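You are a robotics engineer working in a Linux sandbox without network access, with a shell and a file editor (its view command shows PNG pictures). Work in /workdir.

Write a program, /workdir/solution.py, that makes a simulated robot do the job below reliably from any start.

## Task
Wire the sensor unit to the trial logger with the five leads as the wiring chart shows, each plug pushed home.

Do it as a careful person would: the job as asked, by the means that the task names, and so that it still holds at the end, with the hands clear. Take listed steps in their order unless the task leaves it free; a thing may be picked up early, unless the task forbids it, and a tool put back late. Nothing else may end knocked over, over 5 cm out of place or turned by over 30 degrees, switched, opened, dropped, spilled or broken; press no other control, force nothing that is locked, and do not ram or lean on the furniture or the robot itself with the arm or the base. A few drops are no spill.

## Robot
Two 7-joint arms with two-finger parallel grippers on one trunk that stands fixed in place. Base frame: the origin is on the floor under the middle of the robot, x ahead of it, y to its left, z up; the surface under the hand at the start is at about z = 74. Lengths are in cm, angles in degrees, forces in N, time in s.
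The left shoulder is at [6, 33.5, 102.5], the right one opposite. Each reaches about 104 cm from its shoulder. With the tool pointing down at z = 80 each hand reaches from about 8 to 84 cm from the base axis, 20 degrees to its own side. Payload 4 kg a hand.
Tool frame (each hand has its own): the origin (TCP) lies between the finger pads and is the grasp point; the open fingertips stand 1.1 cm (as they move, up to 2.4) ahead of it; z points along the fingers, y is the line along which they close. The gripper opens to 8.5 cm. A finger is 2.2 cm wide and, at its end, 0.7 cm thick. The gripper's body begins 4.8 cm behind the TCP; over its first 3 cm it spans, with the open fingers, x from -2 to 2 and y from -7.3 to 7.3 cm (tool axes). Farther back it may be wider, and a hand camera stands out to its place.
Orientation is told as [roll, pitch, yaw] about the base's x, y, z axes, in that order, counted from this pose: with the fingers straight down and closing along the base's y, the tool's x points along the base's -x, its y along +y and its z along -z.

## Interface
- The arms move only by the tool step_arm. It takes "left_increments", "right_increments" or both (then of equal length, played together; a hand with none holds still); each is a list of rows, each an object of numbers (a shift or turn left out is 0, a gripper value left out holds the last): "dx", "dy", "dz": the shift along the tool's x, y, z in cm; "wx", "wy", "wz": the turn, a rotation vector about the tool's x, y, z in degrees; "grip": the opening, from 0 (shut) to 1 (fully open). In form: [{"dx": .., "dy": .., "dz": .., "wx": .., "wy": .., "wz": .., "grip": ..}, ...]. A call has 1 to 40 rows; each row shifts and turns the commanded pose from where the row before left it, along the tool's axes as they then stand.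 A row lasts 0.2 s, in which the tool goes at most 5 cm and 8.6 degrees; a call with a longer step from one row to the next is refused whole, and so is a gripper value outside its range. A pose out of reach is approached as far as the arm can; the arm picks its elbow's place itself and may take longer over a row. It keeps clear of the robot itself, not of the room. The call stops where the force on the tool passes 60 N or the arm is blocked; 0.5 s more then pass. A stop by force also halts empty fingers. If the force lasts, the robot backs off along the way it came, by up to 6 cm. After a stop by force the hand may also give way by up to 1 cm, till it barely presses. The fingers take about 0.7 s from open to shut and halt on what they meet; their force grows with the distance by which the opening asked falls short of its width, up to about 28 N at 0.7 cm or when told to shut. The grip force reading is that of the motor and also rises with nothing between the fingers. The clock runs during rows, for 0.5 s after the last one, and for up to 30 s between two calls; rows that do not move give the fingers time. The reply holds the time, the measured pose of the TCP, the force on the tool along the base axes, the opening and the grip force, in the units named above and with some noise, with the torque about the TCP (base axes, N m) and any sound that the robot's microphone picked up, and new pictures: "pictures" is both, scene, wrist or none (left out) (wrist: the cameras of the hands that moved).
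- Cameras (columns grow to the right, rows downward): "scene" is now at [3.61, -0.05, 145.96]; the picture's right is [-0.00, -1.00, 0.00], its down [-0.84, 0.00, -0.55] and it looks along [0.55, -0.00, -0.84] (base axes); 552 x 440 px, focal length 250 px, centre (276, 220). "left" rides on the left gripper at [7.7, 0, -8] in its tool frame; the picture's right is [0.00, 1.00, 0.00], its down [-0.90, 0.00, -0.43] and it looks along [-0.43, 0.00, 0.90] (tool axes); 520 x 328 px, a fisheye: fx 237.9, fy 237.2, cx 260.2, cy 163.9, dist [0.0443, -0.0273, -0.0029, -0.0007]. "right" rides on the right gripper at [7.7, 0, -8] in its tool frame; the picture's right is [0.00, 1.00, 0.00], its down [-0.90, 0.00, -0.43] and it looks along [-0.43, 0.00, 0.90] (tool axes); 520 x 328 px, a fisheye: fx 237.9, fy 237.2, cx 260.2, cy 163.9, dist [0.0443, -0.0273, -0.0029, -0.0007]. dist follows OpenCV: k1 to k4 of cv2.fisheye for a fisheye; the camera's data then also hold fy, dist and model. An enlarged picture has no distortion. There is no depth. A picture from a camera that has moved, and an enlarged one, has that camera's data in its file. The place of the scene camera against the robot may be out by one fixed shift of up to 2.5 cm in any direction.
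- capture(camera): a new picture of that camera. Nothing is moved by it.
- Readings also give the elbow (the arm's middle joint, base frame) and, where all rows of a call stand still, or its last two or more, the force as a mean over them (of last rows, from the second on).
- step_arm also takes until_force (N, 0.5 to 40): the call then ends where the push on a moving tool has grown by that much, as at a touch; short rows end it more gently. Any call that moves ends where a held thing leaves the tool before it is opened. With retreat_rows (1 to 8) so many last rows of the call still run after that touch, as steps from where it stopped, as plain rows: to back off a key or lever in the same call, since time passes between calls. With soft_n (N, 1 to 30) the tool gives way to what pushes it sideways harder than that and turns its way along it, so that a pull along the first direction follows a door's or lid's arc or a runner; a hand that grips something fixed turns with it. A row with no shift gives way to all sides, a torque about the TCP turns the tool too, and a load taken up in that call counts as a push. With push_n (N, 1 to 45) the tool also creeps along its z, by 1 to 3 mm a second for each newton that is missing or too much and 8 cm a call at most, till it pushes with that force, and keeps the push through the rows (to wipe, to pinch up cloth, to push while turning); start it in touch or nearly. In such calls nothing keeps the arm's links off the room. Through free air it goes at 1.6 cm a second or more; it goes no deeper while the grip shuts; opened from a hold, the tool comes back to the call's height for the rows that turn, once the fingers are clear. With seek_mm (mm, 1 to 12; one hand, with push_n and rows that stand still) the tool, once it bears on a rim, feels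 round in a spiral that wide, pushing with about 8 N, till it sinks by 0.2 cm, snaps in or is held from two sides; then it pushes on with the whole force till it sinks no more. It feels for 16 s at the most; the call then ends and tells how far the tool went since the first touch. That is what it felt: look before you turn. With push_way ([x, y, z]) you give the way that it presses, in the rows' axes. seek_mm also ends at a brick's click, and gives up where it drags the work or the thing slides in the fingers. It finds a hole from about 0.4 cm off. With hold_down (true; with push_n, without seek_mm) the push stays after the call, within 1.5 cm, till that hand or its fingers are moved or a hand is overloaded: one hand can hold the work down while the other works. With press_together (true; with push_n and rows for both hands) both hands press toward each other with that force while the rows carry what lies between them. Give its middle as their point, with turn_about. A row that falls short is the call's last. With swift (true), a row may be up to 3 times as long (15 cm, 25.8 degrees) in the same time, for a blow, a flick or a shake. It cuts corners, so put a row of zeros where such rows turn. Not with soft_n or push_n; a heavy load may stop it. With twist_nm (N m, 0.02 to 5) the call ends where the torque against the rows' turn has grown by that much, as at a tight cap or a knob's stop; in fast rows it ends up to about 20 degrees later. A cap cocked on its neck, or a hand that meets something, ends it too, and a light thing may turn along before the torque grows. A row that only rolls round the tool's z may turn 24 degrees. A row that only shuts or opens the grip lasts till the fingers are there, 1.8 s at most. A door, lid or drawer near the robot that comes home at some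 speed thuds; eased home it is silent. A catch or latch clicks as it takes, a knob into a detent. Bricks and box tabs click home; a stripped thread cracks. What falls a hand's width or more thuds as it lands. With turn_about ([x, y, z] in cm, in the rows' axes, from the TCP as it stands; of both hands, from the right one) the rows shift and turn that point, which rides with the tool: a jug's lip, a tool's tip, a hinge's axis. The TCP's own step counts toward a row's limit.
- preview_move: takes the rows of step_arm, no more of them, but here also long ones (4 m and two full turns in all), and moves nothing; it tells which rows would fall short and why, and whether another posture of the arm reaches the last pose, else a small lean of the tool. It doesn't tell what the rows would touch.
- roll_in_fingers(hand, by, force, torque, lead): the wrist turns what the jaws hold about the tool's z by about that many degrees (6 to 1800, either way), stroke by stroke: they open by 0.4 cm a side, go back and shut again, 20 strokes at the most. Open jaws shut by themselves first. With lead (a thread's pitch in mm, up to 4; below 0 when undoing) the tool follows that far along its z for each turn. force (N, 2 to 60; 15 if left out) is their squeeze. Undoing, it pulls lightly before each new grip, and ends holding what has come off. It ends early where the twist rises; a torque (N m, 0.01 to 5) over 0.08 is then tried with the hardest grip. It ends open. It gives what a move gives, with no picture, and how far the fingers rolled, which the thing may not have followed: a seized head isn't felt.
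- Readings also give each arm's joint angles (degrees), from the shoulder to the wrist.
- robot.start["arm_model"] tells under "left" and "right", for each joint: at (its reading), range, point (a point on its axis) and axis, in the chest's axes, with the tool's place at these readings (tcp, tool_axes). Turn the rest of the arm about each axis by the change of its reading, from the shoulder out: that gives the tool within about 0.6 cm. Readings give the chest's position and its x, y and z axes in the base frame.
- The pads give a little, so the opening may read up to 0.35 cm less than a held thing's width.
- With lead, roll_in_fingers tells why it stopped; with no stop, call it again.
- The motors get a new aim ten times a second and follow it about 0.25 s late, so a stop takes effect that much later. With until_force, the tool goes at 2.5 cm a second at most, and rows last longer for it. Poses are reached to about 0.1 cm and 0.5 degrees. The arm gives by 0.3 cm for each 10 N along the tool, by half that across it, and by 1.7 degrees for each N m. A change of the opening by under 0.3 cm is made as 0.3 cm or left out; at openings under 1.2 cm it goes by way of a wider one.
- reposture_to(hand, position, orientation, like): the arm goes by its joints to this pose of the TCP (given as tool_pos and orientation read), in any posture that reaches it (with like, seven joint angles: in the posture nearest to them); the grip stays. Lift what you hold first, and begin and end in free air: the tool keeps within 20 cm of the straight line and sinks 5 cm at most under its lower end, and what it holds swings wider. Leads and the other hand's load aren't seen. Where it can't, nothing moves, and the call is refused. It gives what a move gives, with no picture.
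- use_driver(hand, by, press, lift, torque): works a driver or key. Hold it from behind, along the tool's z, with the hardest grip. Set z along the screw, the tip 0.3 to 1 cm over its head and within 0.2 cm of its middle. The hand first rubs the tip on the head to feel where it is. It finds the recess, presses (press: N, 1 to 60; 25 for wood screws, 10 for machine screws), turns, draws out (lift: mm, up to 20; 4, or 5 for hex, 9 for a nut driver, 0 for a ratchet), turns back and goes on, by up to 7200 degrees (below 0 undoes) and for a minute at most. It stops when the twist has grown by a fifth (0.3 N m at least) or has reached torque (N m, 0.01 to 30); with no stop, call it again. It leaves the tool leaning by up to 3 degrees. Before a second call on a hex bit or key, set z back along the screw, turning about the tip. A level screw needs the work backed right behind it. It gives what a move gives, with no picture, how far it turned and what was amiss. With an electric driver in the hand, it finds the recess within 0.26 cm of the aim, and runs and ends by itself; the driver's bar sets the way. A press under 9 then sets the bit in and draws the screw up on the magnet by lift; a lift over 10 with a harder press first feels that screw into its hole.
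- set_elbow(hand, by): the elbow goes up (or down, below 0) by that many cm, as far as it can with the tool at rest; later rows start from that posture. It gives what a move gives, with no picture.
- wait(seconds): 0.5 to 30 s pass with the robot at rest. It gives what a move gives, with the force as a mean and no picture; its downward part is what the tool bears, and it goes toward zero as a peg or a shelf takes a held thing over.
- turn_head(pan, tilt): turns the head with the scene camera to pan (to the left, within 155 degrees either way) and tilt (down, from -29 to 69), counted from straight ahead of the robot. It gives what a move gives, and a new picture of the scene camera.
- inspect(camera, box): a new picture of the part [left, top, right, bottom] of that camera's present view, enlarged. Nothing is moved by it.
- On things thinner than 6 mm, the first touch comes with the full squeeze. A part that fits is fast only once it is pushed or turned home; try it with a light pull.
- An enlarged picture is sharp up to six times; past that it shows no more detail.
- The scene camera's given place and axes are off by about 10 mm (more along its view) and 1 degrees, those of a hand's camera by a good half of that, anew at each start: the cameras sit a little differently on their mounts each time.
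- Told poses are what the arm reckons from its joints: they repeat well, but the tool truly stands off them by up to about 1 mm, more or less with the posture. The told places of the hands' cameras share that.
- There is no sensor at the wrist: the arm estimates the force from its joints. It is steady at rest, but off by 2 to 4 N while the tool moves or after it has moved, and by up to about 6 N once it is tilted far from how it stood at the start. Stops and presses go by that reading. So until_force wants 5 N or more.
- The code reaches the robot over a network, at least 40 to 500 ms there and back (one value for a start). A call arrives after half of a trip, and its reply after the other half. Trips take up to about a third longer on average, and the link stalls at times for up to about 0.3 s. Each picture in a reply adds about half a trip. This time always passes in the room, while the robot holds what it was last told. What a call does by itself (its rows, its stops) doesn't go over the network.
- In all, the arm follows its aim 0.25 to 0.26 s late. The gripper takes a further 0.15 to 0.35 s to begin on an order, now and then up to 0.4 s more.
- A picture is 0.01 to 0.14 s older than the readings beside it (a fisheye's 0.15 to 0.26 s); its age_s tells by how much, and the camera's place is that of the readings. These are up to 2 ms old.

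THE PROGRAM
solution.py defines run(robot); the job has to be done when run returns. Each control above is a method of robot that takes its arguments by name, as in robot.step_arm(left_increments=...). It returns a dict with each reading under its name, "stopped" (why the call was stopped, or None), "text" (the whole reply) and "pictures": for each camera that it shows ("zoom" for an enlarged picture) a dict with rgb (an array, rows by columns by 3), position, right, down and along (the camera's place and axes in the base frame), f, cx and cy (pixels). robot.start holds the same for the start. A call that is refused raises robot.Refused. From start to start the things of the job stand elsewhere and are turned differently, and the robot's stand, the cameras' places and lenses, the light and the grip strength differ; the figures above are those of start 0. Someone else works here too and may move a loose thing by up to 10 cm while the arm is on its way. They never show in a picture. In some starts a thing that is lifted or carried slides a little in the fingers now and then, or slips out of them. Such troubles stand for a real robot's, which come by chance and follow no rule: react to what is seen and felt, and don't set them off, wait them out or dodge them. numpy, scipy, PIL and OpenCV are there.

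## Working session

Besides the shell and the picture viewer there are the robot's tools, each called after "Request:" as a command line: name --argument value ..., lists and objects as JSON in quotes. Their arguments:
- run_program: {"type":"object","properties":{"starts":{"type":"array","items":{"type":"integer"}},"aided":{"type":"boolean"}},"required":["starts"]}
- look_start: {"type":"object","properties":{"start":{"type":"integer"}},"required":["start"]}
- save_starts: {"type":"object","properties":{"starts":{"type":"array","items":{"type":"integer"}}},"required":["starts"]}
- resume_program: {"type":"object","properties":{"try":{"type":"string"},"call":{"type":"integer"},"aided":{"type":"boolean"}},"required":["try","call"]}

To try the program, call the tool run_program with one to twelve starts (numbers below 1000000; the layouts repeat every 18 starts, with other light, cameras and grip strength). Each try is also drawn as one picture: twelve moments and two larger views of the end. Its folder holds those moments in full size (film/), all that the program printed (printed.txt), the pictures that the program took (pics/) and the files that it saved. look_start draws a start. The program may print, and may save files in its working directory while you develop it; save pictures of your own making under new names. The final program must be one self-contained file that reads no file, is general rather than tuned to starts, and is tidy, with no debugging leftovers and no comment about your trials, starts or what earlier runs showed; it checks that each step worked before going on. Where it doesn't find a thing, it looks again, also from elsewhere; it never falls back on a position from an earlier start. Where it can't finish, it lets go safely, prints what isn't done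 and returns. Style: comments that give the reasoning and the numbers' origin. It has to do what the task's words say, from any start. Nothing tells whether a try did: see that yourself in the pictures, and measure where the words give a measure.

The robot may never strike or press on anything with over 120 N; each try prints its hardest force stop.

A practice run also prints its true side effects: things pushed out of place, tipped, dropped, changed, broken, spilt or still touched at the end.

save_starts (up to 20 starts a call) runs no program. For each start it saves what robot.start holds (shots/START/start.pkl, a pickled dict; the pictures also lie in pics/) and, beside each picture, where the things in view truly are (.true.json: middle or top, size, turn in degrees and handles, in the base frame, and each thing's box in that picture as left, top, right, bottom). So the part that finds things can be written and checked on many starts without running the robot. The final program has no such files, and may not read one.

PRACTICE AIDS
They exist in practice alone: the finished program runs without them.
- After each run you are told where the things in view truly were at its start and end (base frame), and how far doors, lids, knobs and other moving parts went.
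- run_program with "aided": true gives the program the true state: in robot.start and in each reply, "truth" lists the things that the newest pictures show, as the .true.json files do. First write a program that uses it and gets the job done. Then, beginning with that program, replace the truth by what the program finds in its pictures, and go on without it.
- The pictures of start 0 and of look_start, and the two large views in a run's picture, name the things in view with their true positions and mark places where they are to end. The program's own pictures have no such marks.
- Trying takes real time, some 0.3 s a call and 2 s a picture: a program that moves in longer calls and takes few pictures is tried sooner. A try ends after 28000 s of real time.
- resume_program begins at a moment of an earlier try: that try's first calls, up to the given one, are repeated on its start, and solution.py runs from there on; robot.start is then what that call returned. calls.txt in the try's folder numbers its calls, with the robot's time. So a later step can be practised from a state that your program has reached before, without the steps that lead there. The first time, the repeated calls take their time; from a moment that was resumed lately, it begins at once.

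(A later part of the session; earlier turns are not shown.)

```bash
cd /workdir && sed -n '800,960p' runs/023_start14/log.txt | grep -v "true.*tilt [789][0-9]" | cut -c1-190 | sed 's/q\[[^]]*\]//' | sed 's/  */ /g' | awk '/true/{if($0~/83|82|81|84|85|80/ && !t){printf " T%s\n",$0; t=1}; next} {t=0; print}' | head -110
```

```text
>> look []
 #333 inspect scene pic81
 #334 inspect scene pic82
 #335 inspect scene pic83
 = follow_box [<box [68.98, 12.24, 78.86] -80.3> 0.74]
 = follow_box [<box [66.29, -12.98, 78.97] -99.6> 0.69]
 = sight_lead L(294 blue {0:<blue [57.93, 28.91, 74.76] az85.0 el0.0> 1:<blue [56.93, -19.04, 74.76] az-90.0 el0.0>} None)
 = sight_lead L(0 green {1:<green [49.63, -20.61, 74.76] az-135.0 el0.0>} None)
 = options green laying_anew1:30 plugging1:7 crowd [0.00]
>> plug_in [<green [49.63, -20.61, 74.76] az-135.0 el0.0> 1 [130.10 left <green [0.08, 0.0, 2.63] az0.0 el40.0> [23,76,-60,28,-163,-88,-91]v [35,57,-52,61,-108,-70,-77]v [-189.77 7 20]]]
>> take [left [23,76,-60,28,-163,-88,-91]v <green [0.08, 0.0, 2.63] az0.0 el40.0> <green [49.63, -20.61, 74.76] az-135.0 el0.0>]
 #336 repo t652.1 l [50.74,19.38,94.58] o12.7,-9.8 F[1.2,1.7,0.0] w2.26/0.0 
 #337 repo t656.1 l [50.87,-19.39,89.7] o40.0,45.2 F[1.6,0.6,1.2] w2.26/0.0 
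 #338 step t657.3 l [52.62,-17.64,83.81] o40.0,44.8 F[0.4,-1.3,1.5] w5.51/0.1 
 #340 capture left pic84
 = fit_plug [<green [49.47, -20.71, 74.74] az-136.1 el-0.2> 0.83]
 = sight_plug <green [49.47, -20.71, 74.74] az-136.1 el-0.0>
 #341 step t660.3 l [52.62,-17.62,83.77] o39.9,44.9 F[0.1,-1.5,0.0] w2.85/0.0 
 #342 step t661.4 l [50.67,-19.5,81.72] o39.9,43.9 F[0.7,-0.4,0.3] w2.85/0.0 
 #343 step t664.2 l [50.76,-19.54,76.67] o39.9,43.9 F[2.0,0.4,0.6] w2.85/0.0 
 #344 step t665.6 l [50.75,-19.55,76.67] o40.3,44.2 F[2.4,-0.6,-0.2] w1.41/40.1 
 = take [50.73,-19.5,76.7,-136.06,40.0]
 #345 step t667.1 l [50.71,-19.51,80.7] o39.9,43.9 F[1.9,0.2,0.2] w1.41/39.6 
 #347 inspect left pic85
 = fit_plug [<green [49.54, -20.65, 78.72] az-135.8 el-0.6> 0.90]
 = fit_plug [<green [49.54, -20.65, 78.72] az-135.8 el-0.7> 0.90]
 = measure_hold <green [-0.01, -0.0, 2.56] az-0.3 el40.5>
 #348 step t670.1 l [50.69,-19.48,89.67] o39.8,44.0 F[1.1,-1.3,-1.7] w1.41/39.5 
 #349 repo t672.9 l [57.92,-9.99,92.25] o-5.1,30.1 F[0.4,-1.1,-0.1] w1.41/39.6 
 #350 repo t675.1 l [56.05,-19.45,93.23] o-29.5,-9.5 F[-0.5,-2.1,0.8] w1.37/39.4 
>> enter_socket [left <green [-0.01, -0.0, 2.56] az-0.3 el40.5> 1 -189.77]
>> sight_box [left 1]
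 #352 capture left pic86
 = follow_box [<box [66.25, -13.04, 78.97] -99.7> 0.59]
 = solve_sightings [[-0.44,-0.35,-0.38,0.35,-0.06,0.28] [<box [66.26, -13.06, 78.96] -99.8>] 0.12]
 = refine_box {0, 1, 2, 3, 4}
 = sight_box .
 #353 step t678.6 l [62.95,-20.65,86.09] o-49.4,-10.0 F[-1.8,-2.6,2.6] w1.37/39.2 
 T true [64.6, -20.9, 83.3] tilt 7
 #355 inspect left pic87
 = fit_plug [<green [64.89, -20.96, 84.42] az24.6 el-88.3> 0.87]
 = fit_plug [<green [64.74, -20.93, 84.39] az167.0 el-81.0> 0.91]
 = measure_hold <green [-0.02, -0.0, 2.59] az1.2 el42.0>
 = solve_sightings [[-0.44,-0.35,-0.38,0.35,-0.06,0.28] [<box [66.27, -13.06, 78.96] -99.6>] 0.20]
 = refine_box {0, 1, 2, 3, 4}
 #356 step t681.5 l [63.06,-20.68,85.92] o-48.4,-9.7 F[0.2,-3.1,2.0] w1.37/40.1 
 T true [64.7, -21.0, 83.0] tilt 8
 #357 step t683.7 l [63.05,-20.68,85.25] o-48.2,-10.0 F[0.4,-1.8,2.6] w1.37/39.9 stopped in row 7 (left hand): the force on the tool changed by as much as was 
 T true [64.6, -20.9, 82.4] tilt 9
 #358 step t684.7 l [63.01,-20.64,86.34] o-47.6,-9.9 F[-0.4,-4.5,0.7] w1.37/40.0 
 T true [64.6, -20.9, 83.5] tilt 10
 #359 step t685.7 l [63.0,-20.69,85.79] o-53.1,-9.8 F[-0.2,-2.2,3.9] w1.37/40.0 
 T true [64.8, -21.0, 83.1] tilt 4
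 #360 step t687.9 l [63.01,-20.71,85.08] o-53.5,-9.7 F[-0.4,-3.8,2.4] w1.37/39.7 stopped in row 7 (left hand): the force on the tool changed by as much as was 
 T true [64.8, -21.0, 82.4] tilt 6
 #361 step t688.9 l [62.98,-20.69,86.23] o-52.8,-9.6 F[0.6,-3.9,1.6] w1.37/39.7 
 T true [64.7, -21.0, 83.5] tilt 6
 #362 step t690.1 l [63.12,-20.78,86.03] o-43.1,-10.2 F[0.8,-3.1,1.0] w1.37/39.2 
 T true [64.4, -21.0, 83.0] tilt 16
 #363 step t692.3 l [63.11,-20.71,85.23] o-43.1,-10.2 F[-0.2,-2.7,2.6] w1.37/39.8 stopped in row 7 (left hand): the force on the tool changed by as much as was 
 T true [64.3, -20.9, 82.2] tilt 18
 #364 step t693.3 l [63.09,-20.69,86.45] o-43.1,-10.2 F[0.9,-3.5,2.4] w1.37/39.2 
 T true [64.3, -20.9, 83.5] tilt 18
 #365 step t694.2 l [63.07,-20.69,86.14] o-48.2,-9.2 F[-1.3,-2.3,2.7] w1.37/39.9 
 T true [64.5, -20.9, 83.3] tilt 12
 #367 inspect left pic88
 = fit_plug [<green [64.94, -21.0, 84.4] az132.9 el-87.9> 0.85]
 = fit_plug [<green [64.8, -20.97, 84.39] az166.9 el-78.2> 0.91]
 = measure_hold <green [0.01, 0.01, 2.59] az1.9 el40.2>
 = solve_sightings [[-0.44,-0.35,-0.38,0.35,-0.06,0.28] [<box [66.28, -13.06, 78.94] -99.7>] 0.15]
 = refine_box {0, 1, 2, 3, 4}
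 #368 step t697.4 l [62.93,-20.81,85.82] o-49.6,-10.0 F[-0.2,-3.6,1.9] w1.37/40.1 
 T true [64.4, -21.1, 83.0] tilt 11
 #369 step t699.5 l [62.92,-20.73,85.11] o-49.8,-9.9 F[-0.3,-2.8,1.8] w1.37/39.8 stopped in row 7 (left hand): the force on the tool changed by as much as was 
 T true [64.4, -21.0, 82.3] tilt 13
 #370 step t700.7 l [62.9,-20.7,86.24] o-49.8,-9.8 F[-0.9,-3.4,0.0] w1.37/40.5 
 T true [64.4, -21.0, 83.5] tilt 13
 #371 step t701.6 l [62.91,-20.77,85.75] o-54.9,-9.6 F[-0.2,-3.8,1.6] w1.37/39.7 
 T true [64.6, -21.1, 83.1] tilt 8
 #372 step t703.7 l [62.94,-20.74,84.98] o-54.8,-9.5 F[-0.6,-4.3,3.5] w1.37/40.1 stopped in row 6 (left hand): the force on the tool changed by as much as was 
 T true [64.6, -21.0, 82.4] tilt 9
 #373 step t704.7 l [62.86,-20.67,86.14] o-54.6,-10.0 F[-1.2,-4.2,1.6] w1.37/39.7 
 T true [64.5, -20.9, 83.5] tilt 10
 #374 step t705.7 l [62.92,-20.79,85.53] o-60.0,-10.0 F[0.7,-4.3,2.4] w1.37/39.8 
 T true [64.8, -21.1, 83.1] tilt 4
 #375 step t707.8 l [62.96,-20.76,84.84] o-59.8,-9.3 F[-0.5,-4.3,2.8] w1.37/39.7 stopped in row 7 (left hand): the force on the tool changed by as much as was 
 T true [64.8, -21.1, 82.4] tilt 5
 #376 step t708.8 l [62.89,-20.67,86.02] o-59.6,-10.1 F[0.5,-2.4,1.0] w1.37/39.4 
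 T true [64.7, -21.0, 83.5] tilt 5
 #377 step t710.2 l [63.07,-20.84,85.96] o-44.9,-9.4 F[-0.6,-2.6,1.3] w1.37/40.2 
 T true [64.3, -21.1, 83.1] tilt 19
 #378 step t712.4 l [63.06,-20.78,85.06] o-44.8,-9.9 F[-0.2,-3.7,1.7] w1.37/40.0 stopped in row 7 (left hand): the force on the tool changed by as much as was a
 T true [64.2, -21.0, 82.2] tilt 21
 #379 step t713.4 l [63.05,-20.8,86.26] o-44.5,-9.9 F[-0.3,-4.4,1.5] w1.37/39.8 
 T true [64.2, -21.0, 83.4] tilt 21
 #380 step t715.2 l [63.13,-20.74,86.24] o-39.8,-9.6 F[0.7,-2.2,-0.4] w1.37/39.9 
 T true [64.0, -20.9, 83.3] tilt 26
 #381 step t717.5 l [63.17,-20.77,84.96] o-39.7,-10.0 F[1.7,-2.2,0.3] w1.37/39.6 stopped in row 8 (left hand): the force on the tool changed by as much as was a
 T true [64.0, -20.9, 82.0] tilt 28
 #382 step t718.7 l [63.23,-20.74,86.22] o-39.8,-9.5 F[-0.3,-2.7,-0.1] w1.37/40.0 
 T true [64.1, -20.9, 83.3] tilt 28
!! enter_socket the green plug did not find its socket
>> leave_socket [left <green [-0.01, -0.0, 2.56] az-0.3 el40.5> 1 [-189.77 7 20]]
 #383 step t720.5 l [56.11,-19.4,93.11] o-29.5,-9.8 F[0.7,-2.4,0.8] w1.37/39.7 
>> lay_down [left [23,76,-60,28,-163,-88,-91]v [50.73,-19.5,76.7,-136.06,40.0]]
 #384 repo t722.6 l [57.93,-9.97,92.27] o-5.1,30.2 F[1.9,-2.8,0.4] w1.37/39.4 
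 #385 repo t725.0 l [50.77,-19.53,89.7] o39.9,44.1 F[1.6,2.0,0.8] w1.37/39.8 
 #386 step t731.0 l [50.76,-19.51,77.01] o40.1,43.7 F[1.9,-1.1,2.0] w1.37/39.5 
!! plug_in the green plug did not find its socket
 #387 step t732.5 l [50.76,-19.5,77.0] o40.1,43.7 F[1.6,-1.3,1.7] w2.55/0.1 
```

```bash
cd /workdir && wc -l src/*.py hooks.py && cat build.sh && cat src/p1_base.py
```

```text
   222 src/p1_base.py
   146 src/p2_box.py
   126 src/p3_plug.py
    84 src/p4_chart.py
   246 src/p5_arm.py
   111 src/p6_table.py
   331 src/p7_bench.py
   293 src/p8_hands.py
   241 src/p9_job.py
    83 hooks.py
  1883 total
#!/bin/bash
cd /workdir
cat src/p*.py > solution.py
[ "$1" = final ] || cat hooks.py "$@" >> solution.py
python3 -c "import ast;ast.parse(open('/workdir/solution.py').read())" && wc -l solution.py
import copy
import itertools
from collections import Counter, namedtuple
from contextlib import suppress

import cv2
import numpy as np
from scipy.optimize import least_squares, linear_sum_assignment
from scipy.sparse import csr_matrix
from scipy.sparse.csgraph import dijkstra
from scipy.spatial.transform import Rotation

# ---------------------------------------------------------------------------
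# The parts' sizes in cm, measured in enlarged hand-camera pictures.
# ---------------------------------------------------------------------------
TABLE_GUESS = 74.0                       # from the robot's data sheet; refined from the sockets
BOX_HALF_LENGTH, BOX_HALF_WIDTH, BOX_HEIGHT = 11.0, 5.0, 4.8
PITCH, RING_RADIUS, HOLE_RADIUS = 4.0, 1.02, 0.4
BARREL_RADIUS, BARREL_LENGTH = 0.7, 3.2
PIN_RADIUS, PIN_LENGTH, TIP_RADIUS = 0.3, 3.0, 0.15
SLEEVE_RADIUS, SLEEVE_LENGTH = 0.4, 1.0   # the black cone between barrel and cord
CORD_RADIUS, CORD_LENGTH = 0.18, 43.0
COLOURS = ("red", "blue", "yellow", "green", "white")

UP = np.array([0.0, 0.0, 1.0])
SIDE = {"left": 1, "right": -1}


class Trouble(Exception):
    """A step did not work; the caller looks again and tries anew."""


# ---------------------------------------------------------------------------
# Geometry
# ---------------------------------------------------------------------------
def unit(v):
    v = np.asarray(v, float)
    return v / np.maximum(np.linalg.norm(v, axis=-1, keepdims=True), 1e-9)


def wrap(degrees):
    return (degrees + 180.0) % 360.0 - 180.0


def heading(azimuth, elevation=0.0):
    """Unit vector(s) at that angle from the base's x axis and above the horizontal."""
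    a, e = np.broadcast_arrays(np.radians(azimuth), np.radians(elevation))
    return np.stack([np.cos(a) * np.cos(e), np.sin(a) * np.cos(e), np.sin(e)], -1)


def azimuth_of(v):
    return float(np.degrees(np.arctan2(v[1], v[0])))


def elevation_of(v):
    return float(np.degrees(np.arctan2(v[2], np.hypot(v[0], v[1]))))


def distance_to_segment(points, a, b):
    t = np.clip((points - a) @ (b - a) / max((b - a) @ (b - a), 1e-9), 0, 1)
    return np.linalg.norm(points - a - t[..., None] * (b - a), axis=-1)


# ---------------------------------------------------------------------------
# Pictures
# ---------------------------------------------------------------------------
class Picture:
    """A picture with its camera model. `mount` (3 shifts in cm, 3 turns in degrees, in the
    camera's own axes) corrects the told place of the camera."""

    def __init__(self, data, mount):
        self.rgb = np.asarray(data["rgb"], np.float32)
        self.focal = np.array([data["f"], data.get("fy", data["f"])])
        self.centre = np.array([data["cx"], data["cy"]]) - 0.5   # told from the pixels' corner
        self.fisheye = data.get("dist")
        self.told = np.asarray(data["position"], float), unit([data["right"], data["down"], data["along"]])
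        self.position, self.axes = self.corrected(mount)

    def corrected(self, mount):
        position, axes = self.told
        return position + mount[:3] @ axes, Rotation.from_rotvec(mount[3:], degrees=True).as_matrix() @ axes

    def remounted(self, mount):
        other = copy.copy(self)
        other.position, other.axes = self.corrected(mount)
        return other

    def project(self, points):
        c = (np.asarray(points) - self.position) @ self.axes.T
        if self.fisheye is None:
            return self.centre + self.focal * c[..., :2] / np.maximum(c[..., 2:], 1e-3)
        r = np.maximum(np.linalg.norm(c[..., :2], axis=-1, keepdims=True), 1e-9)
        t = np.minimum(np.arctan2(r, c[..., 2:]), 1.4)
        bent = t * (1 + sum(k * t ** (2 * i + 2) for i, k in enumerate(self.fisheye)))
        return self.centre + self.focal * c[..., :2] * bent / r

    def rays(self, pixels):
        """Directions through the pixels of an enlarged picture."""
        return unit((pixels - self.centre) / self.focal @ self.axes[:2] + self.axes[2])

    def inside(self, pixels, margin=1.0):
        size = np.array(self.rgb.shape[1::-1])
        return np.all((pixels >= margin) & (pixels <= size - 1 - margin), -1)

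    def sample(self, pixels, image=None):
        """Colours at an array of pixels of shape (rows, columns, 2)."""
        return cv2.remap(self.rgb if image is None else image, pixels.astype(np.float32), None,
                         cv2.INTER_LINEAR, borderMode=cv2.BORDER_REPLICATE)


class Plan:
    """A level grid at some height, on which pictures are redrawn true to scale. Its columns
    run along `yaw` and its rows a quarter turn to the right of that, as seen from above."""

    def __init__(self, middle, yaw, half_size, step):
        self.step, self.yaw = step, yaw
        self.directions = np.array([heading(yaw), heading(yaw - 90)])
        self.half = np.round(np.array(half_size) / step).astype(int)
        self.middle = np.array(middle, float)
        columns, rows = (np.arange(-n, n + 1) for n in self.half)
        self.points = self.place(np.stack(np.meshgrid(columns, rows), -1) + self.half)

    def place(self, cells):
        return self.middle + (np.asarray(cells) - self.half) * self.step @ self.directions

    def cell(self, points):
        return (np.asarray(points) - self.middle) @ self.directions.T / self.step + self.half

    def draw(self, pictures):
        """The colours on the grid, and where any of the pictures shows it."""
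        rgb = np.zeros(self.points.shape, np.float32)
        seen = np.zeros(self.points.shape[:2], bool)
        for picture in pictures:
            pixels = picture.project(self.points)
            new = picture.inside(pixels) & ~seen
            rgb[new] = picture.sample(pixels)[new]
            seen |= new
        return rgb, seen


def blur(image, sigma):
    return cv2.GaussianBlur(image, (0, 0), sigma)


def peak_offset(before, at, after):
    """Where the top of a parabola through three samples lies, from the middle one."""
    return np.clip(0.5 * (before - after) / np.minimum(before - 2 * at + after, -1e-9), -0.5, 0.5)


def evolve(merit, spread, members=240, generations=45):
    """The best parameters within about `spread` of zero, by differential evolution."""
    random = np.random.default_rng(0)
    flock = random.normal(size=(members, len(spread))) * spread * np.linspace(0, 1.3, members)[:, None] ** 0.5
    scores = merit(flock)
    for _ in range(generations):
        a, b, c = flock[random.integers(members, size=(3, members))]
        leaders = flock[np.argsort(-scores)[random.integers(members // 4, size=members)]]
        trials = np.where(random.random(flock.shape) < 0.6, (a + leaders) / 2 + 0.6 * (b - c), flock)
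        new = merit(trials)
        flock[new > scores] = trials[new > scores]
        scores = np.maximum(scores, new)
    return flock[scores.argmax()]


def edge_strength(picture, pixels, normals, reach, paler):
    """How sharply the colour changes along each normal, up to `reach` pixels either way."""
    line = pixels[:, None] + np.arange(-reach - 1, reach + 2)[:, None] * normals[:, None]
    beside = (normals[:, ::-1] * [1, -1])[:, None]
    profile = sum(picture.sample(line + k * beside) for k in (-1.5, -0.5, 0.5, 1.5)) / 4   # quiets the grain
    change = (profile[:, :-2] - profile[:, 2:]) / np.sqrt(profile[:, 1:-1].mean(2, keepdims=True) + 20)
    strength = np.maximum(change[..., 1:].mean(2) * 1.7, 0) if paler else np.linalg.norm(change, axis=2)
    return cv2.GaussianBlur(strength.astype(np.float32), (5, 1), 0.9) * picture.inside(line[:, 1:-1])


def fit_outline(pictures, outline, spread, paler=False):
    """Fits a model's outline to the edges in the pictures.

    outline(parameters, eye) gives points on the outline and its direction at each; `paler`
    says that its left side is the paler one. The parameters lie within about `spread` of zero.
    Returns them and, for each picture, which of the outline's points lie on an edge.
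    """
    spread = np.asarray(spread, float)
    x = np.zeros(len(spread))                      # in units of the spread
    for width in (1.0, 0.4, 0.12):
        views, slopes = [], []
        for picture in pictures:
            points, directions = outline(x * spread, picture.position)
            pixels = picture.project(points)
            normals = unit(picture.project(points + 0.01 * directions) - pixels)[:, ::-1] * [-1, 1]
            views.append((picture, pixels, normals))
            # How far each point moves across its edge as each parameter changes.
            moved = [picture.project(outline((x + d) * spread, picture.position)[0]) for d in 1e-3 * np.eye(len(x))]
            slopes.append(np.stack([((m - pixels) * normals).sum(1) / 1e-3 for m in moved], 1))
        slope = np.vstack(slopes)
        reach = int(np.clip(2.5 * width * np.linalg.norm(slope, axis=1).max(), 6, 90))
        strength = np.vstack([edge_strength(*view, reach, paler) for view in views])
        rows = np.arange(len(strength))
        # Strong edges count little more than weak ones, or print behind would outweigh the outline.
        edges = np.zeros_like(strength)
        inner = strength[:, 1:-1]
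        edges[:, 1:-1] = np.tanh(inner / 2) * ((inner >= strength[:, :-2]) & (inner > strength[:, 2:]) & (inner > 0.4))
        tolerance = max(1.2, reach / 22)
        offsets = np.arange(2 * reach + 1)
        nearness = np.exp(-0.5 * ((offsets[:, None] - offsets) / tolerance) ** 2)
        merit = (edges[:, :, None] * nearness).max(1)

        def score(steps):
            at = np.clip(np.round(steps @ slope.T).astype(int) + reach, 0, 2 * reach)
            return merit[rows, at].sum(1) - 0.5 * ((x + steps) ** 2).sum(1)

        step = evolve(score, np.full(len(x), width))
        # Polish: least squares on the nearest edges, with those that do not fit weighted down.
        for tolerance in (2.5, 2.0, 1.5, 1.5):
            expected = slope @ step + reach
            nearest = (np.exp(-0.5 * ((offsets - expected[:, None]) / tolerance) ** 2) * edges).argmax(1)
            nearest = np.clip(nearest, 1, 2 * reach - 1)
            error = nearest + peak_offset(*(strength[rows, nearest + k] for k in (-1, 0, 1))) - expected
            weight = edges[rows, nearest] * np.maximum(0, 1 - (error / (2 * tolerance)) ** 2) ** 2
            normal = slope.T @ (slope * weight[:, None]) + np.eye(len(x))
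            step = step + np.linalg.solve(normal, slope.T @ (weight * error) - x - step)
        x = x + step
    return x * spread, (weight > 0.1).reshape(len(pictures), -1)
```

```bash
cd /workdir && cat src/p8_hands.py
```

```text
# ---------------------------------------------------------------------------
# What the hands do
# ---------------------------------------------------------------------------
class Hands(Bench):
    # --- Taking a plug -------------------------------------------------------------------------
    def sight_plug(self, arm, plug):
        """The plug's exact pose, from the hand over it."""
        picture = arm.picture()
        table = self.table_from([picture], Plan(plug.middle, 0, (9, 9), 0.08))
        near = [found for found in table.plugs(plug.colour, 0.6)
                if level_distance(found.middle, plug.middle) < 2.5 and found.axis @ plug.axis > 0.9]
        if not near:
            raise Trouble(f"the {plug.colour} plug is no longer there")
        across = np.cross(UP, near[0].axis)
        plug, seen = fit_plug([picture], near[0], [0.25 * near[0].axis, 0.2 * across, 0.04 * UP], [4 * UP, across])
        if seen < 0.5:
            raise Trouble(f"the {plug.colour} plug does not lie flat")
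        return Plug(plug.colour, plug.middle, plug.axis * [1, 1, 0])

    def take(self, arm, route, held, plug):
        """Closes the fingers on a plug, and returns the pose in which they did."""
        high, over, _ = way_down(pose_holding(held, plug))
        arm.swing(route, high)
        arm.go(over, opening=5.5)
        grasp = pose_holding(held, self.sight_plug(arm, plug))
        arm.grip(opening_for(held))
        arm.go(shifted(grasp, 5 * UP))
        arm.move(grasp, stride=1.0, until_force=12)
        if arm.pose[2] > grasp[2] + 0.45:
            raise Trouble("the fingers came down on something")
        arm.grip(0)
        self.check_grip(arm, held)
        return grasp

    @staticmethod
    def check_grip(arm, held):
        """A cord that is caught along with the barrel shows, too: it adds 0.36 cm."""
        if abs(arm.read("width") - width_of(held)) > 0.22:
            raise Trouble(f"the {held.colour} plug is not in the fingers")

    def measure_hold(self, arm, held, picture, doubt):
        """The held plug in the tool frame. The pads let it turn and slide only in their own plane.
        The camera lies in that plane, where a turn hardly shows but for the tip: so a turn counts
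        only if it fits clearly better than none and is larger than `doubt` degrees."""
        self.check_grip(arm, held)
        plug, pad = arm.in_room(held), arm.axes[:, 1]
        up = np.cross(pad, plug.axis)
        (slid, seen_slid), (turned, seen_turned) = (
            fit_plug([picture], plug, [along * plug.axis, lift * up, 0.15 * pad], [tilt * pad, 1.5 * up], PIVOT)
            for along, lift, tilt in ((0.35, 0.01, 1.0), (0.6, 0.15, 10.0)))
        if max(seen_slid, seen_turned) < 0.6:
            raise Trouble(f"the {held.colour} plug sits askew in the fingers")
        has_turned = seen_turned > seen_slid + 0.06 and (abs(turned.axis @ up) > np.radians(doubt) or seen_slid < 0.7)
        return arm.in_tool(turned if has_turned else slid)

    @staticmethod
    def lay_down(arm, route, grasp):
        arm.swing(route, way_down(grasp)[0])
        arm.move(shifted(grasp, 0.3 * UP), stride=1.0, until_force=12)

    # --- Plugging in ---------------------------------------------------------------------------
    def ways_in(self, arm, held, which):
        """Postures in front of the plug's socket, as (cost, posture, settings for way_in). The hand
        comes square to the row, between its neighbours; it may turn further where none are in."""
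        index = self.chart[held.colour][which]
        hemmed = any(abs(self.chart[colour][k] - index) == 1 for colour, k in self.plugged if k == which)
        found = []
        for skew, (back, lean) in itertools.product((0, -10, 10) if hemmed else (0, -20, 20), ((9, 0), (7, 20))):
            settings = self.boxes[which].yaw - 90 + skew, back, lean
            postures, cost = arm.linkage.postures(way_in(held, self.socket(held.colour, which), *settings))
            found += [(c + abs(skew) * (0.5 + hemmed) + lean / 5, posture, settings) for c, posture in zip(cost, postures)]
        return found

    def plan_plugging(self, plug, which, tether, ways, leans=tuple(LEANS)):
        """The best way to bring a plug to its socket, or None. `ways` keeps the ways in between calls."""
        pairs = []
        for arm, lean in itertools.product(self.arms, leans):
            held = leaning_hold(plug.colour, lean)
            grasp = pose_holding(held, plug)
            if self.fits(grasp, opening_for(held)):
                for pick, pick_cost in zip(*arm.linkage.postures(way_down(grasp))):
                    if (arm, lean) not in ways:
                        ways[arm, lean] = self.ways_in(arm, held, which)
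                    for put_cost, put, settings in ways[arm, lean]:
                        strain = LEANS[lean] + pick_cost + put_cost
                        pairs.append((strain + travel_cost(arm.posture, pick) + 2 * travel_cost(pick, put),
                                      strain, arm, held, pick, put, settings))
        plans = []
        for _, strain, arm, held, pick, put, settings in sorted(pairs, key=first)[:12]:
            (fetch_cost, fetch), (carry_cost, carry) = self.route(arm, arm.posture, pick), self.route(arm, pick, put, tether)
            if fetch and carry:
                plans.append(Plugging(strain + fetch_cost + 2 * carry_cost, arm, held, fetch, carry, settings))
                if len(plans) == 3:
                    break
        return min(plans, key=first, default=None)

    def enter_socket(self, arm, held, which, turn):
        """From in front of the socket until the pin stands in it. Returns its depth."""
        self.check_grip(arm, held)
        picture = self.sight_box(arm, which)
        for tilts in ((0, 5, -5), (0, 5, 10, -5, -10)):
            arm.go(upright_pose(held, self.socket(held.colour, which) + 0.9 * UP, turn))
            close = arm.picture(CLOSE_UP)
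            # Here the pin mirrors the box, and the ring's rim can pass for its tip. A miss is
            # therefore felt out: 5 degrees move the tip by 0.5 cm, about the width of the hole.
            held = self.measure_hold(arm, held, close, doubt=10)
            self.refine_box(which, [picture, close], arm.mount)
            socket = self.socket(held.colour, which)
            for guess in (tilted(held, tilt) for tilt in tilts):
                arm.go(upright_pose(guess, socket + 0.6 * UP, turn))
                # The pin goes in freely for 1 cm and then meets the socket's spring.
                arm.move(upright_pose(guess, socket - 1.7 * UP, turn), stride=0.3, until_force=8)
                depth = socket[2] - arm.in_room(guess).at(TIP)[2]
                if depth > 0.7:
                    return depth
                arm.move(shifted(arm.pose, 1.2 * UP))
                self.check_grip(arm, held)
        raise Trouble(f"the {held.colour} plug did not find its socket")

    @staticmethod
    def push(arm, distance, turn):
        """Straight down past the spring, which takes about 30 N, and lets go. At that force the
        arm gives by 2 cm and the fingers would run forward by 0.5 cm. Returns whether the plug
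        was heard to snap home."""
        arm.move(shifted(arm.pose, -(distance + 2.0) * UP + 0.5 * heading(turn)), stride=1.5)
        snapped = "snap" in arm.reply["text"]
        for _ in range(3):
            force = arm.read("contact_force")[2]
            if force > 8:
                arm.move(shifted(arm.pose, (force - 4) / 13 * (UP - 0.2 * heading(turn))))
        arm.grip(RELEASE_OPENING)
        arm.move(drawn_back(arm.pose, 5), stride=1.5)
        return snapped

    @staticmethod
    def rake(arm, socket, turn, start, end):
        """Draws the fingertips over the box on both sides of a plug, from `start` to `end` cm in
        front of it. That pulls out a cord which is pinched under the barrel."""
        begin, finish = (corner_pose(socket + ahead * heading(turn), turn, arm.pose[4]) for ahead in (start, end))
        arm.go(shifted(begin, 4 * UP), stride=1.5)
        arm.move(begin, stride=0.5, until_force=8)
        arm.move(finish, stride=0.5, until_force=14)
        arm.move(shifted(arm.pose, 4 * UP), stride=1.0)

    def see_home(self, arm, colour, which, turn, snapped):
        """With the hand just drawn back from a plug: measures it, and presses it again until it is
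        home. For that the fingers shut round the sleeve and bear on the barrel's shoulder, where
        they cannot slip. A plug that stands proud by a cord's thickness has one under it."""
        socket, rakes = self.socket(colour, which), itertools.cycle(((-0.5, 2.2), (1.2, -1.5)))
        for presses_left in range(5, -1, -1):
            picture = arm.picture(CLOSE_UP)
            if is_free(picture, socket):
                del self.plugged[colour, which]
                raise Trouble(f"the {colour} plug is not in its socket")
            rise = measure_rise(picture, colour, socket)           # good to 0.1 cm
            self.plugged[colour, which] = snapped if rise is None else rise < (0.25 if snapped else 0.12)
            if self.plugged[colour, which] or not presses_left:
                return
            if rise is not None and rise < 0.7:
                self.rake(arm, socket, turn, *next(rakes))
            rise = 1.0 if rise is None else rise
            arm.go(corner_pose(socket + (BARREL_LENGTH + rise + 0.3) * UP, turn, arm.pose[4]), stride=1.5)
            arm.grip(0.5)
            snapped = self.push(arm, rise + 1.3, turn)

    def leave_socket(self, arm, held, which, settings):
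        arm.move(shifted(arm.pose, 2 * UP), way_in(held, self.socket(held.colour, which), *settings)[0])

    def plug_in(self, plug, which, plan):
        _, arm, held, fetch, carry, settings = plan
        grasp = self.take(arm, fetch, held, plug)
        way_back = []
        try:
            arm.go(shifted(grasp, 4 * UP), stride=2.0)
            held = self.measure_hold(arm, held, arm.picture(CLOSE_UP), doubt=0)
            arm.go(way_down(grasp)[0])
            way_back = carry[:-1] + fetch[-1:]
            arm.swing(carry, way_in(held, self.socket(plug.colour, which), *settings)[0])
            depth = self.enter_socket(arm, held, which, settings[0])
        except Trouble:
            if way_back and self.gap(arm.pose[:3]) < 3:
                self.leave_socket(arm, held, which, settings)
            if arm.read("width") > 0.2:
                self.lay_down(arm, way_back, grasp)
            raise
        self.plugged[plug.colour, which] = False
        try:
            self.see_home(arm, plug.colour, which, settings[0], self.push(arm, PIN_LENGTH - depth, settings[0]))
        finally:
            self.leave_socket(arm, held, which, settings)

    def reach_socket(self, colour, which):
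        """Brings an empty hand before a socket; returns the arm, a hold and the settings for way_in."""
        plans = []
        for arm, lean in itertools.product(self.arms, LEANS):
            held = leaning_hold(colour, lean)
            for cost, posture, settings in sorted(self.ways_in(arm, held, which), key=first)[:3]:
                travel, route = self.route(arm, arm.posture, posture)
                plans.append((cost + LEANS[lean] + travel, arm, held, route, settings))
        _, arm, held, route, settings = min(plans, key=first, default=[None] * 5)
        if not route:
            raise Trouble(f"no arm reaches the {colour} plug's socket")
        arm.grip(RELEASE_OPENING)
        arm.swing(route, way_in(held, self.socket(colour, which), *settings)[0])
        self.sight_box(arm, which)
        return arm, held, settings

    def revisit(self, colour, which):
        arm, held, settings = self.reach_socket(colour, which)
        try:
            arm.go(drawn_back(upright_pose(held, self.socket(colour, which) - PIN_LENGTH * UP, settings[0]), 5))
            self.see_home(arm, colour, which, settings[0], False)
        finally:
            self.leave_socket(arm, held, which, settings)

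    def unplug(self, colour, which, places):
        """Draws a plug out again and lays it at the first of the places that the arm can reach."""
        arm, held, settings = self.reach_socket(colour, which)
        for place in places:
            drop = pose_holding(held, place)
            route = self.fits(drop, opening_for(held)) and self.route_to(arm, way_down(drop))[1]
            if route:
                break
        else:
            raise Trouble(f"there is no place to lay the {colour} plug")
        seated = upright_pose(held, self.socket(colour, which) - PIN_LENGTH * UP, settings[0])
        try:
            arm.go(drawn_back(seated, 5), seated, stride=1.5)
            arm.grip(0)
            self.check_grip(arm, held)
            arm.go(shifted(seated, (PIN_LENGTH + 1.5) * UP), stride=0.5)
            del self.plugged[colour, which]
        except Trouble:
            arm.grip(RELEASE_OPENING)
            raise
        finally:
            self.leave_socket(arm, held, which, settings)
        self.lay_down(arm, route, drop)

    # --- Shifting things on the table ----------------------------------------------------------
    def plan_shift(self, plug, goal):
        """The best way to move a plug to `goal` as (cost, arm, hold, route), or None."""
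        for holds in shifting_holds(plug.colour):
            plans = []
            for held in holds:
                grasp = pose_holding(held, plug)
                way = way_down(grasp) + way_across(grasp, pose_holding(held, goal))
                if all(self.fits(pose, opening_for(held), 0.05)
                       for a, b in itertools.pairwise(way) for pose in between(a, b, 2, 15)):
                    for arm in self.arms:
                        cost, route = self.route_to(arm, way + [shifted(way[-1], 11 * UP)])
                        if route:
                            plans.append((cost, arm, held, route))
            if plans:
                return min(plans, key=first)
        return None

    def tip_box(self, arm, which):
        """The box is wider than a hand opens. A fingertip on its rear edge tips it like a book on a
        shelf: 25 N or so, down and backward, raise the front feet. Returns the shift that undoes it."""
        box = self.boxes[which]
        spot = box.point(-5 * arm.side, BOX_HALF_WIDTH - 0.9)
        touches = [corner_pose(spot, box.yaw - 90, lean) for lean in (-30, -45, -15)]
        _, route, touch = min(((*self.route_to(arm, [shifted(t, 9 * UP), t]), t) for t in touches), key=first)
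        if not route:
            raise Trouble(f"the {arm.hand} hand does not reach the box")
        arm.grip(0)
        arm.swing(route, shifted(touch, 9 * UP))
        arm.go(shifted(touch, 0.5 * UP))
        arm.move(shifted(touch, -0.4 * UP), stride=0.3)
        way = heading(box.yaw + 90, 22 - 90)       # the fingertip would slip at 30 degrees
        for pressed in np.arange(0.4, 5, 0.4):
            arm.move(shifted(arm.pose, 0.4 * way), stride=0.2)
            _, back, up = box.local(arm.pose[:3]) - box.local(touch[:3])
            if up < -0.6 or arm.read("contact_force")[2] > 45:
                break
            if back > 1.3:                         # the box then leans by about 10 degrees
                return -pressed * way
        raise Trouble("the box did not tip")

    def shift(self, plug, goal, plan, under=None):
        """Moves a plug, while the other hand tips the box `under` off its cord if need be. It stops
        at 8 N: a cord that has caught on a box would turn it at about that pull."""
        _, arm, held, route = plan
        helper = self.other(arm)
        grasp = self.take(arm, route, held, plug)
        easing = None if under is None else self.tip_box(helper, under)
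        arm.move(*way_across(grasp, pose_holding(held, goal)), stride=1.5, until_force=8)
        arm.move(np.r_[arm.pose[:2], grasp[2] + 0.1, arm.pose[3:]], stride=1.0, until_force=8)
        if easing is not None:
            helper.move(shifted(helper.pose, easing), stride=0.3)
```

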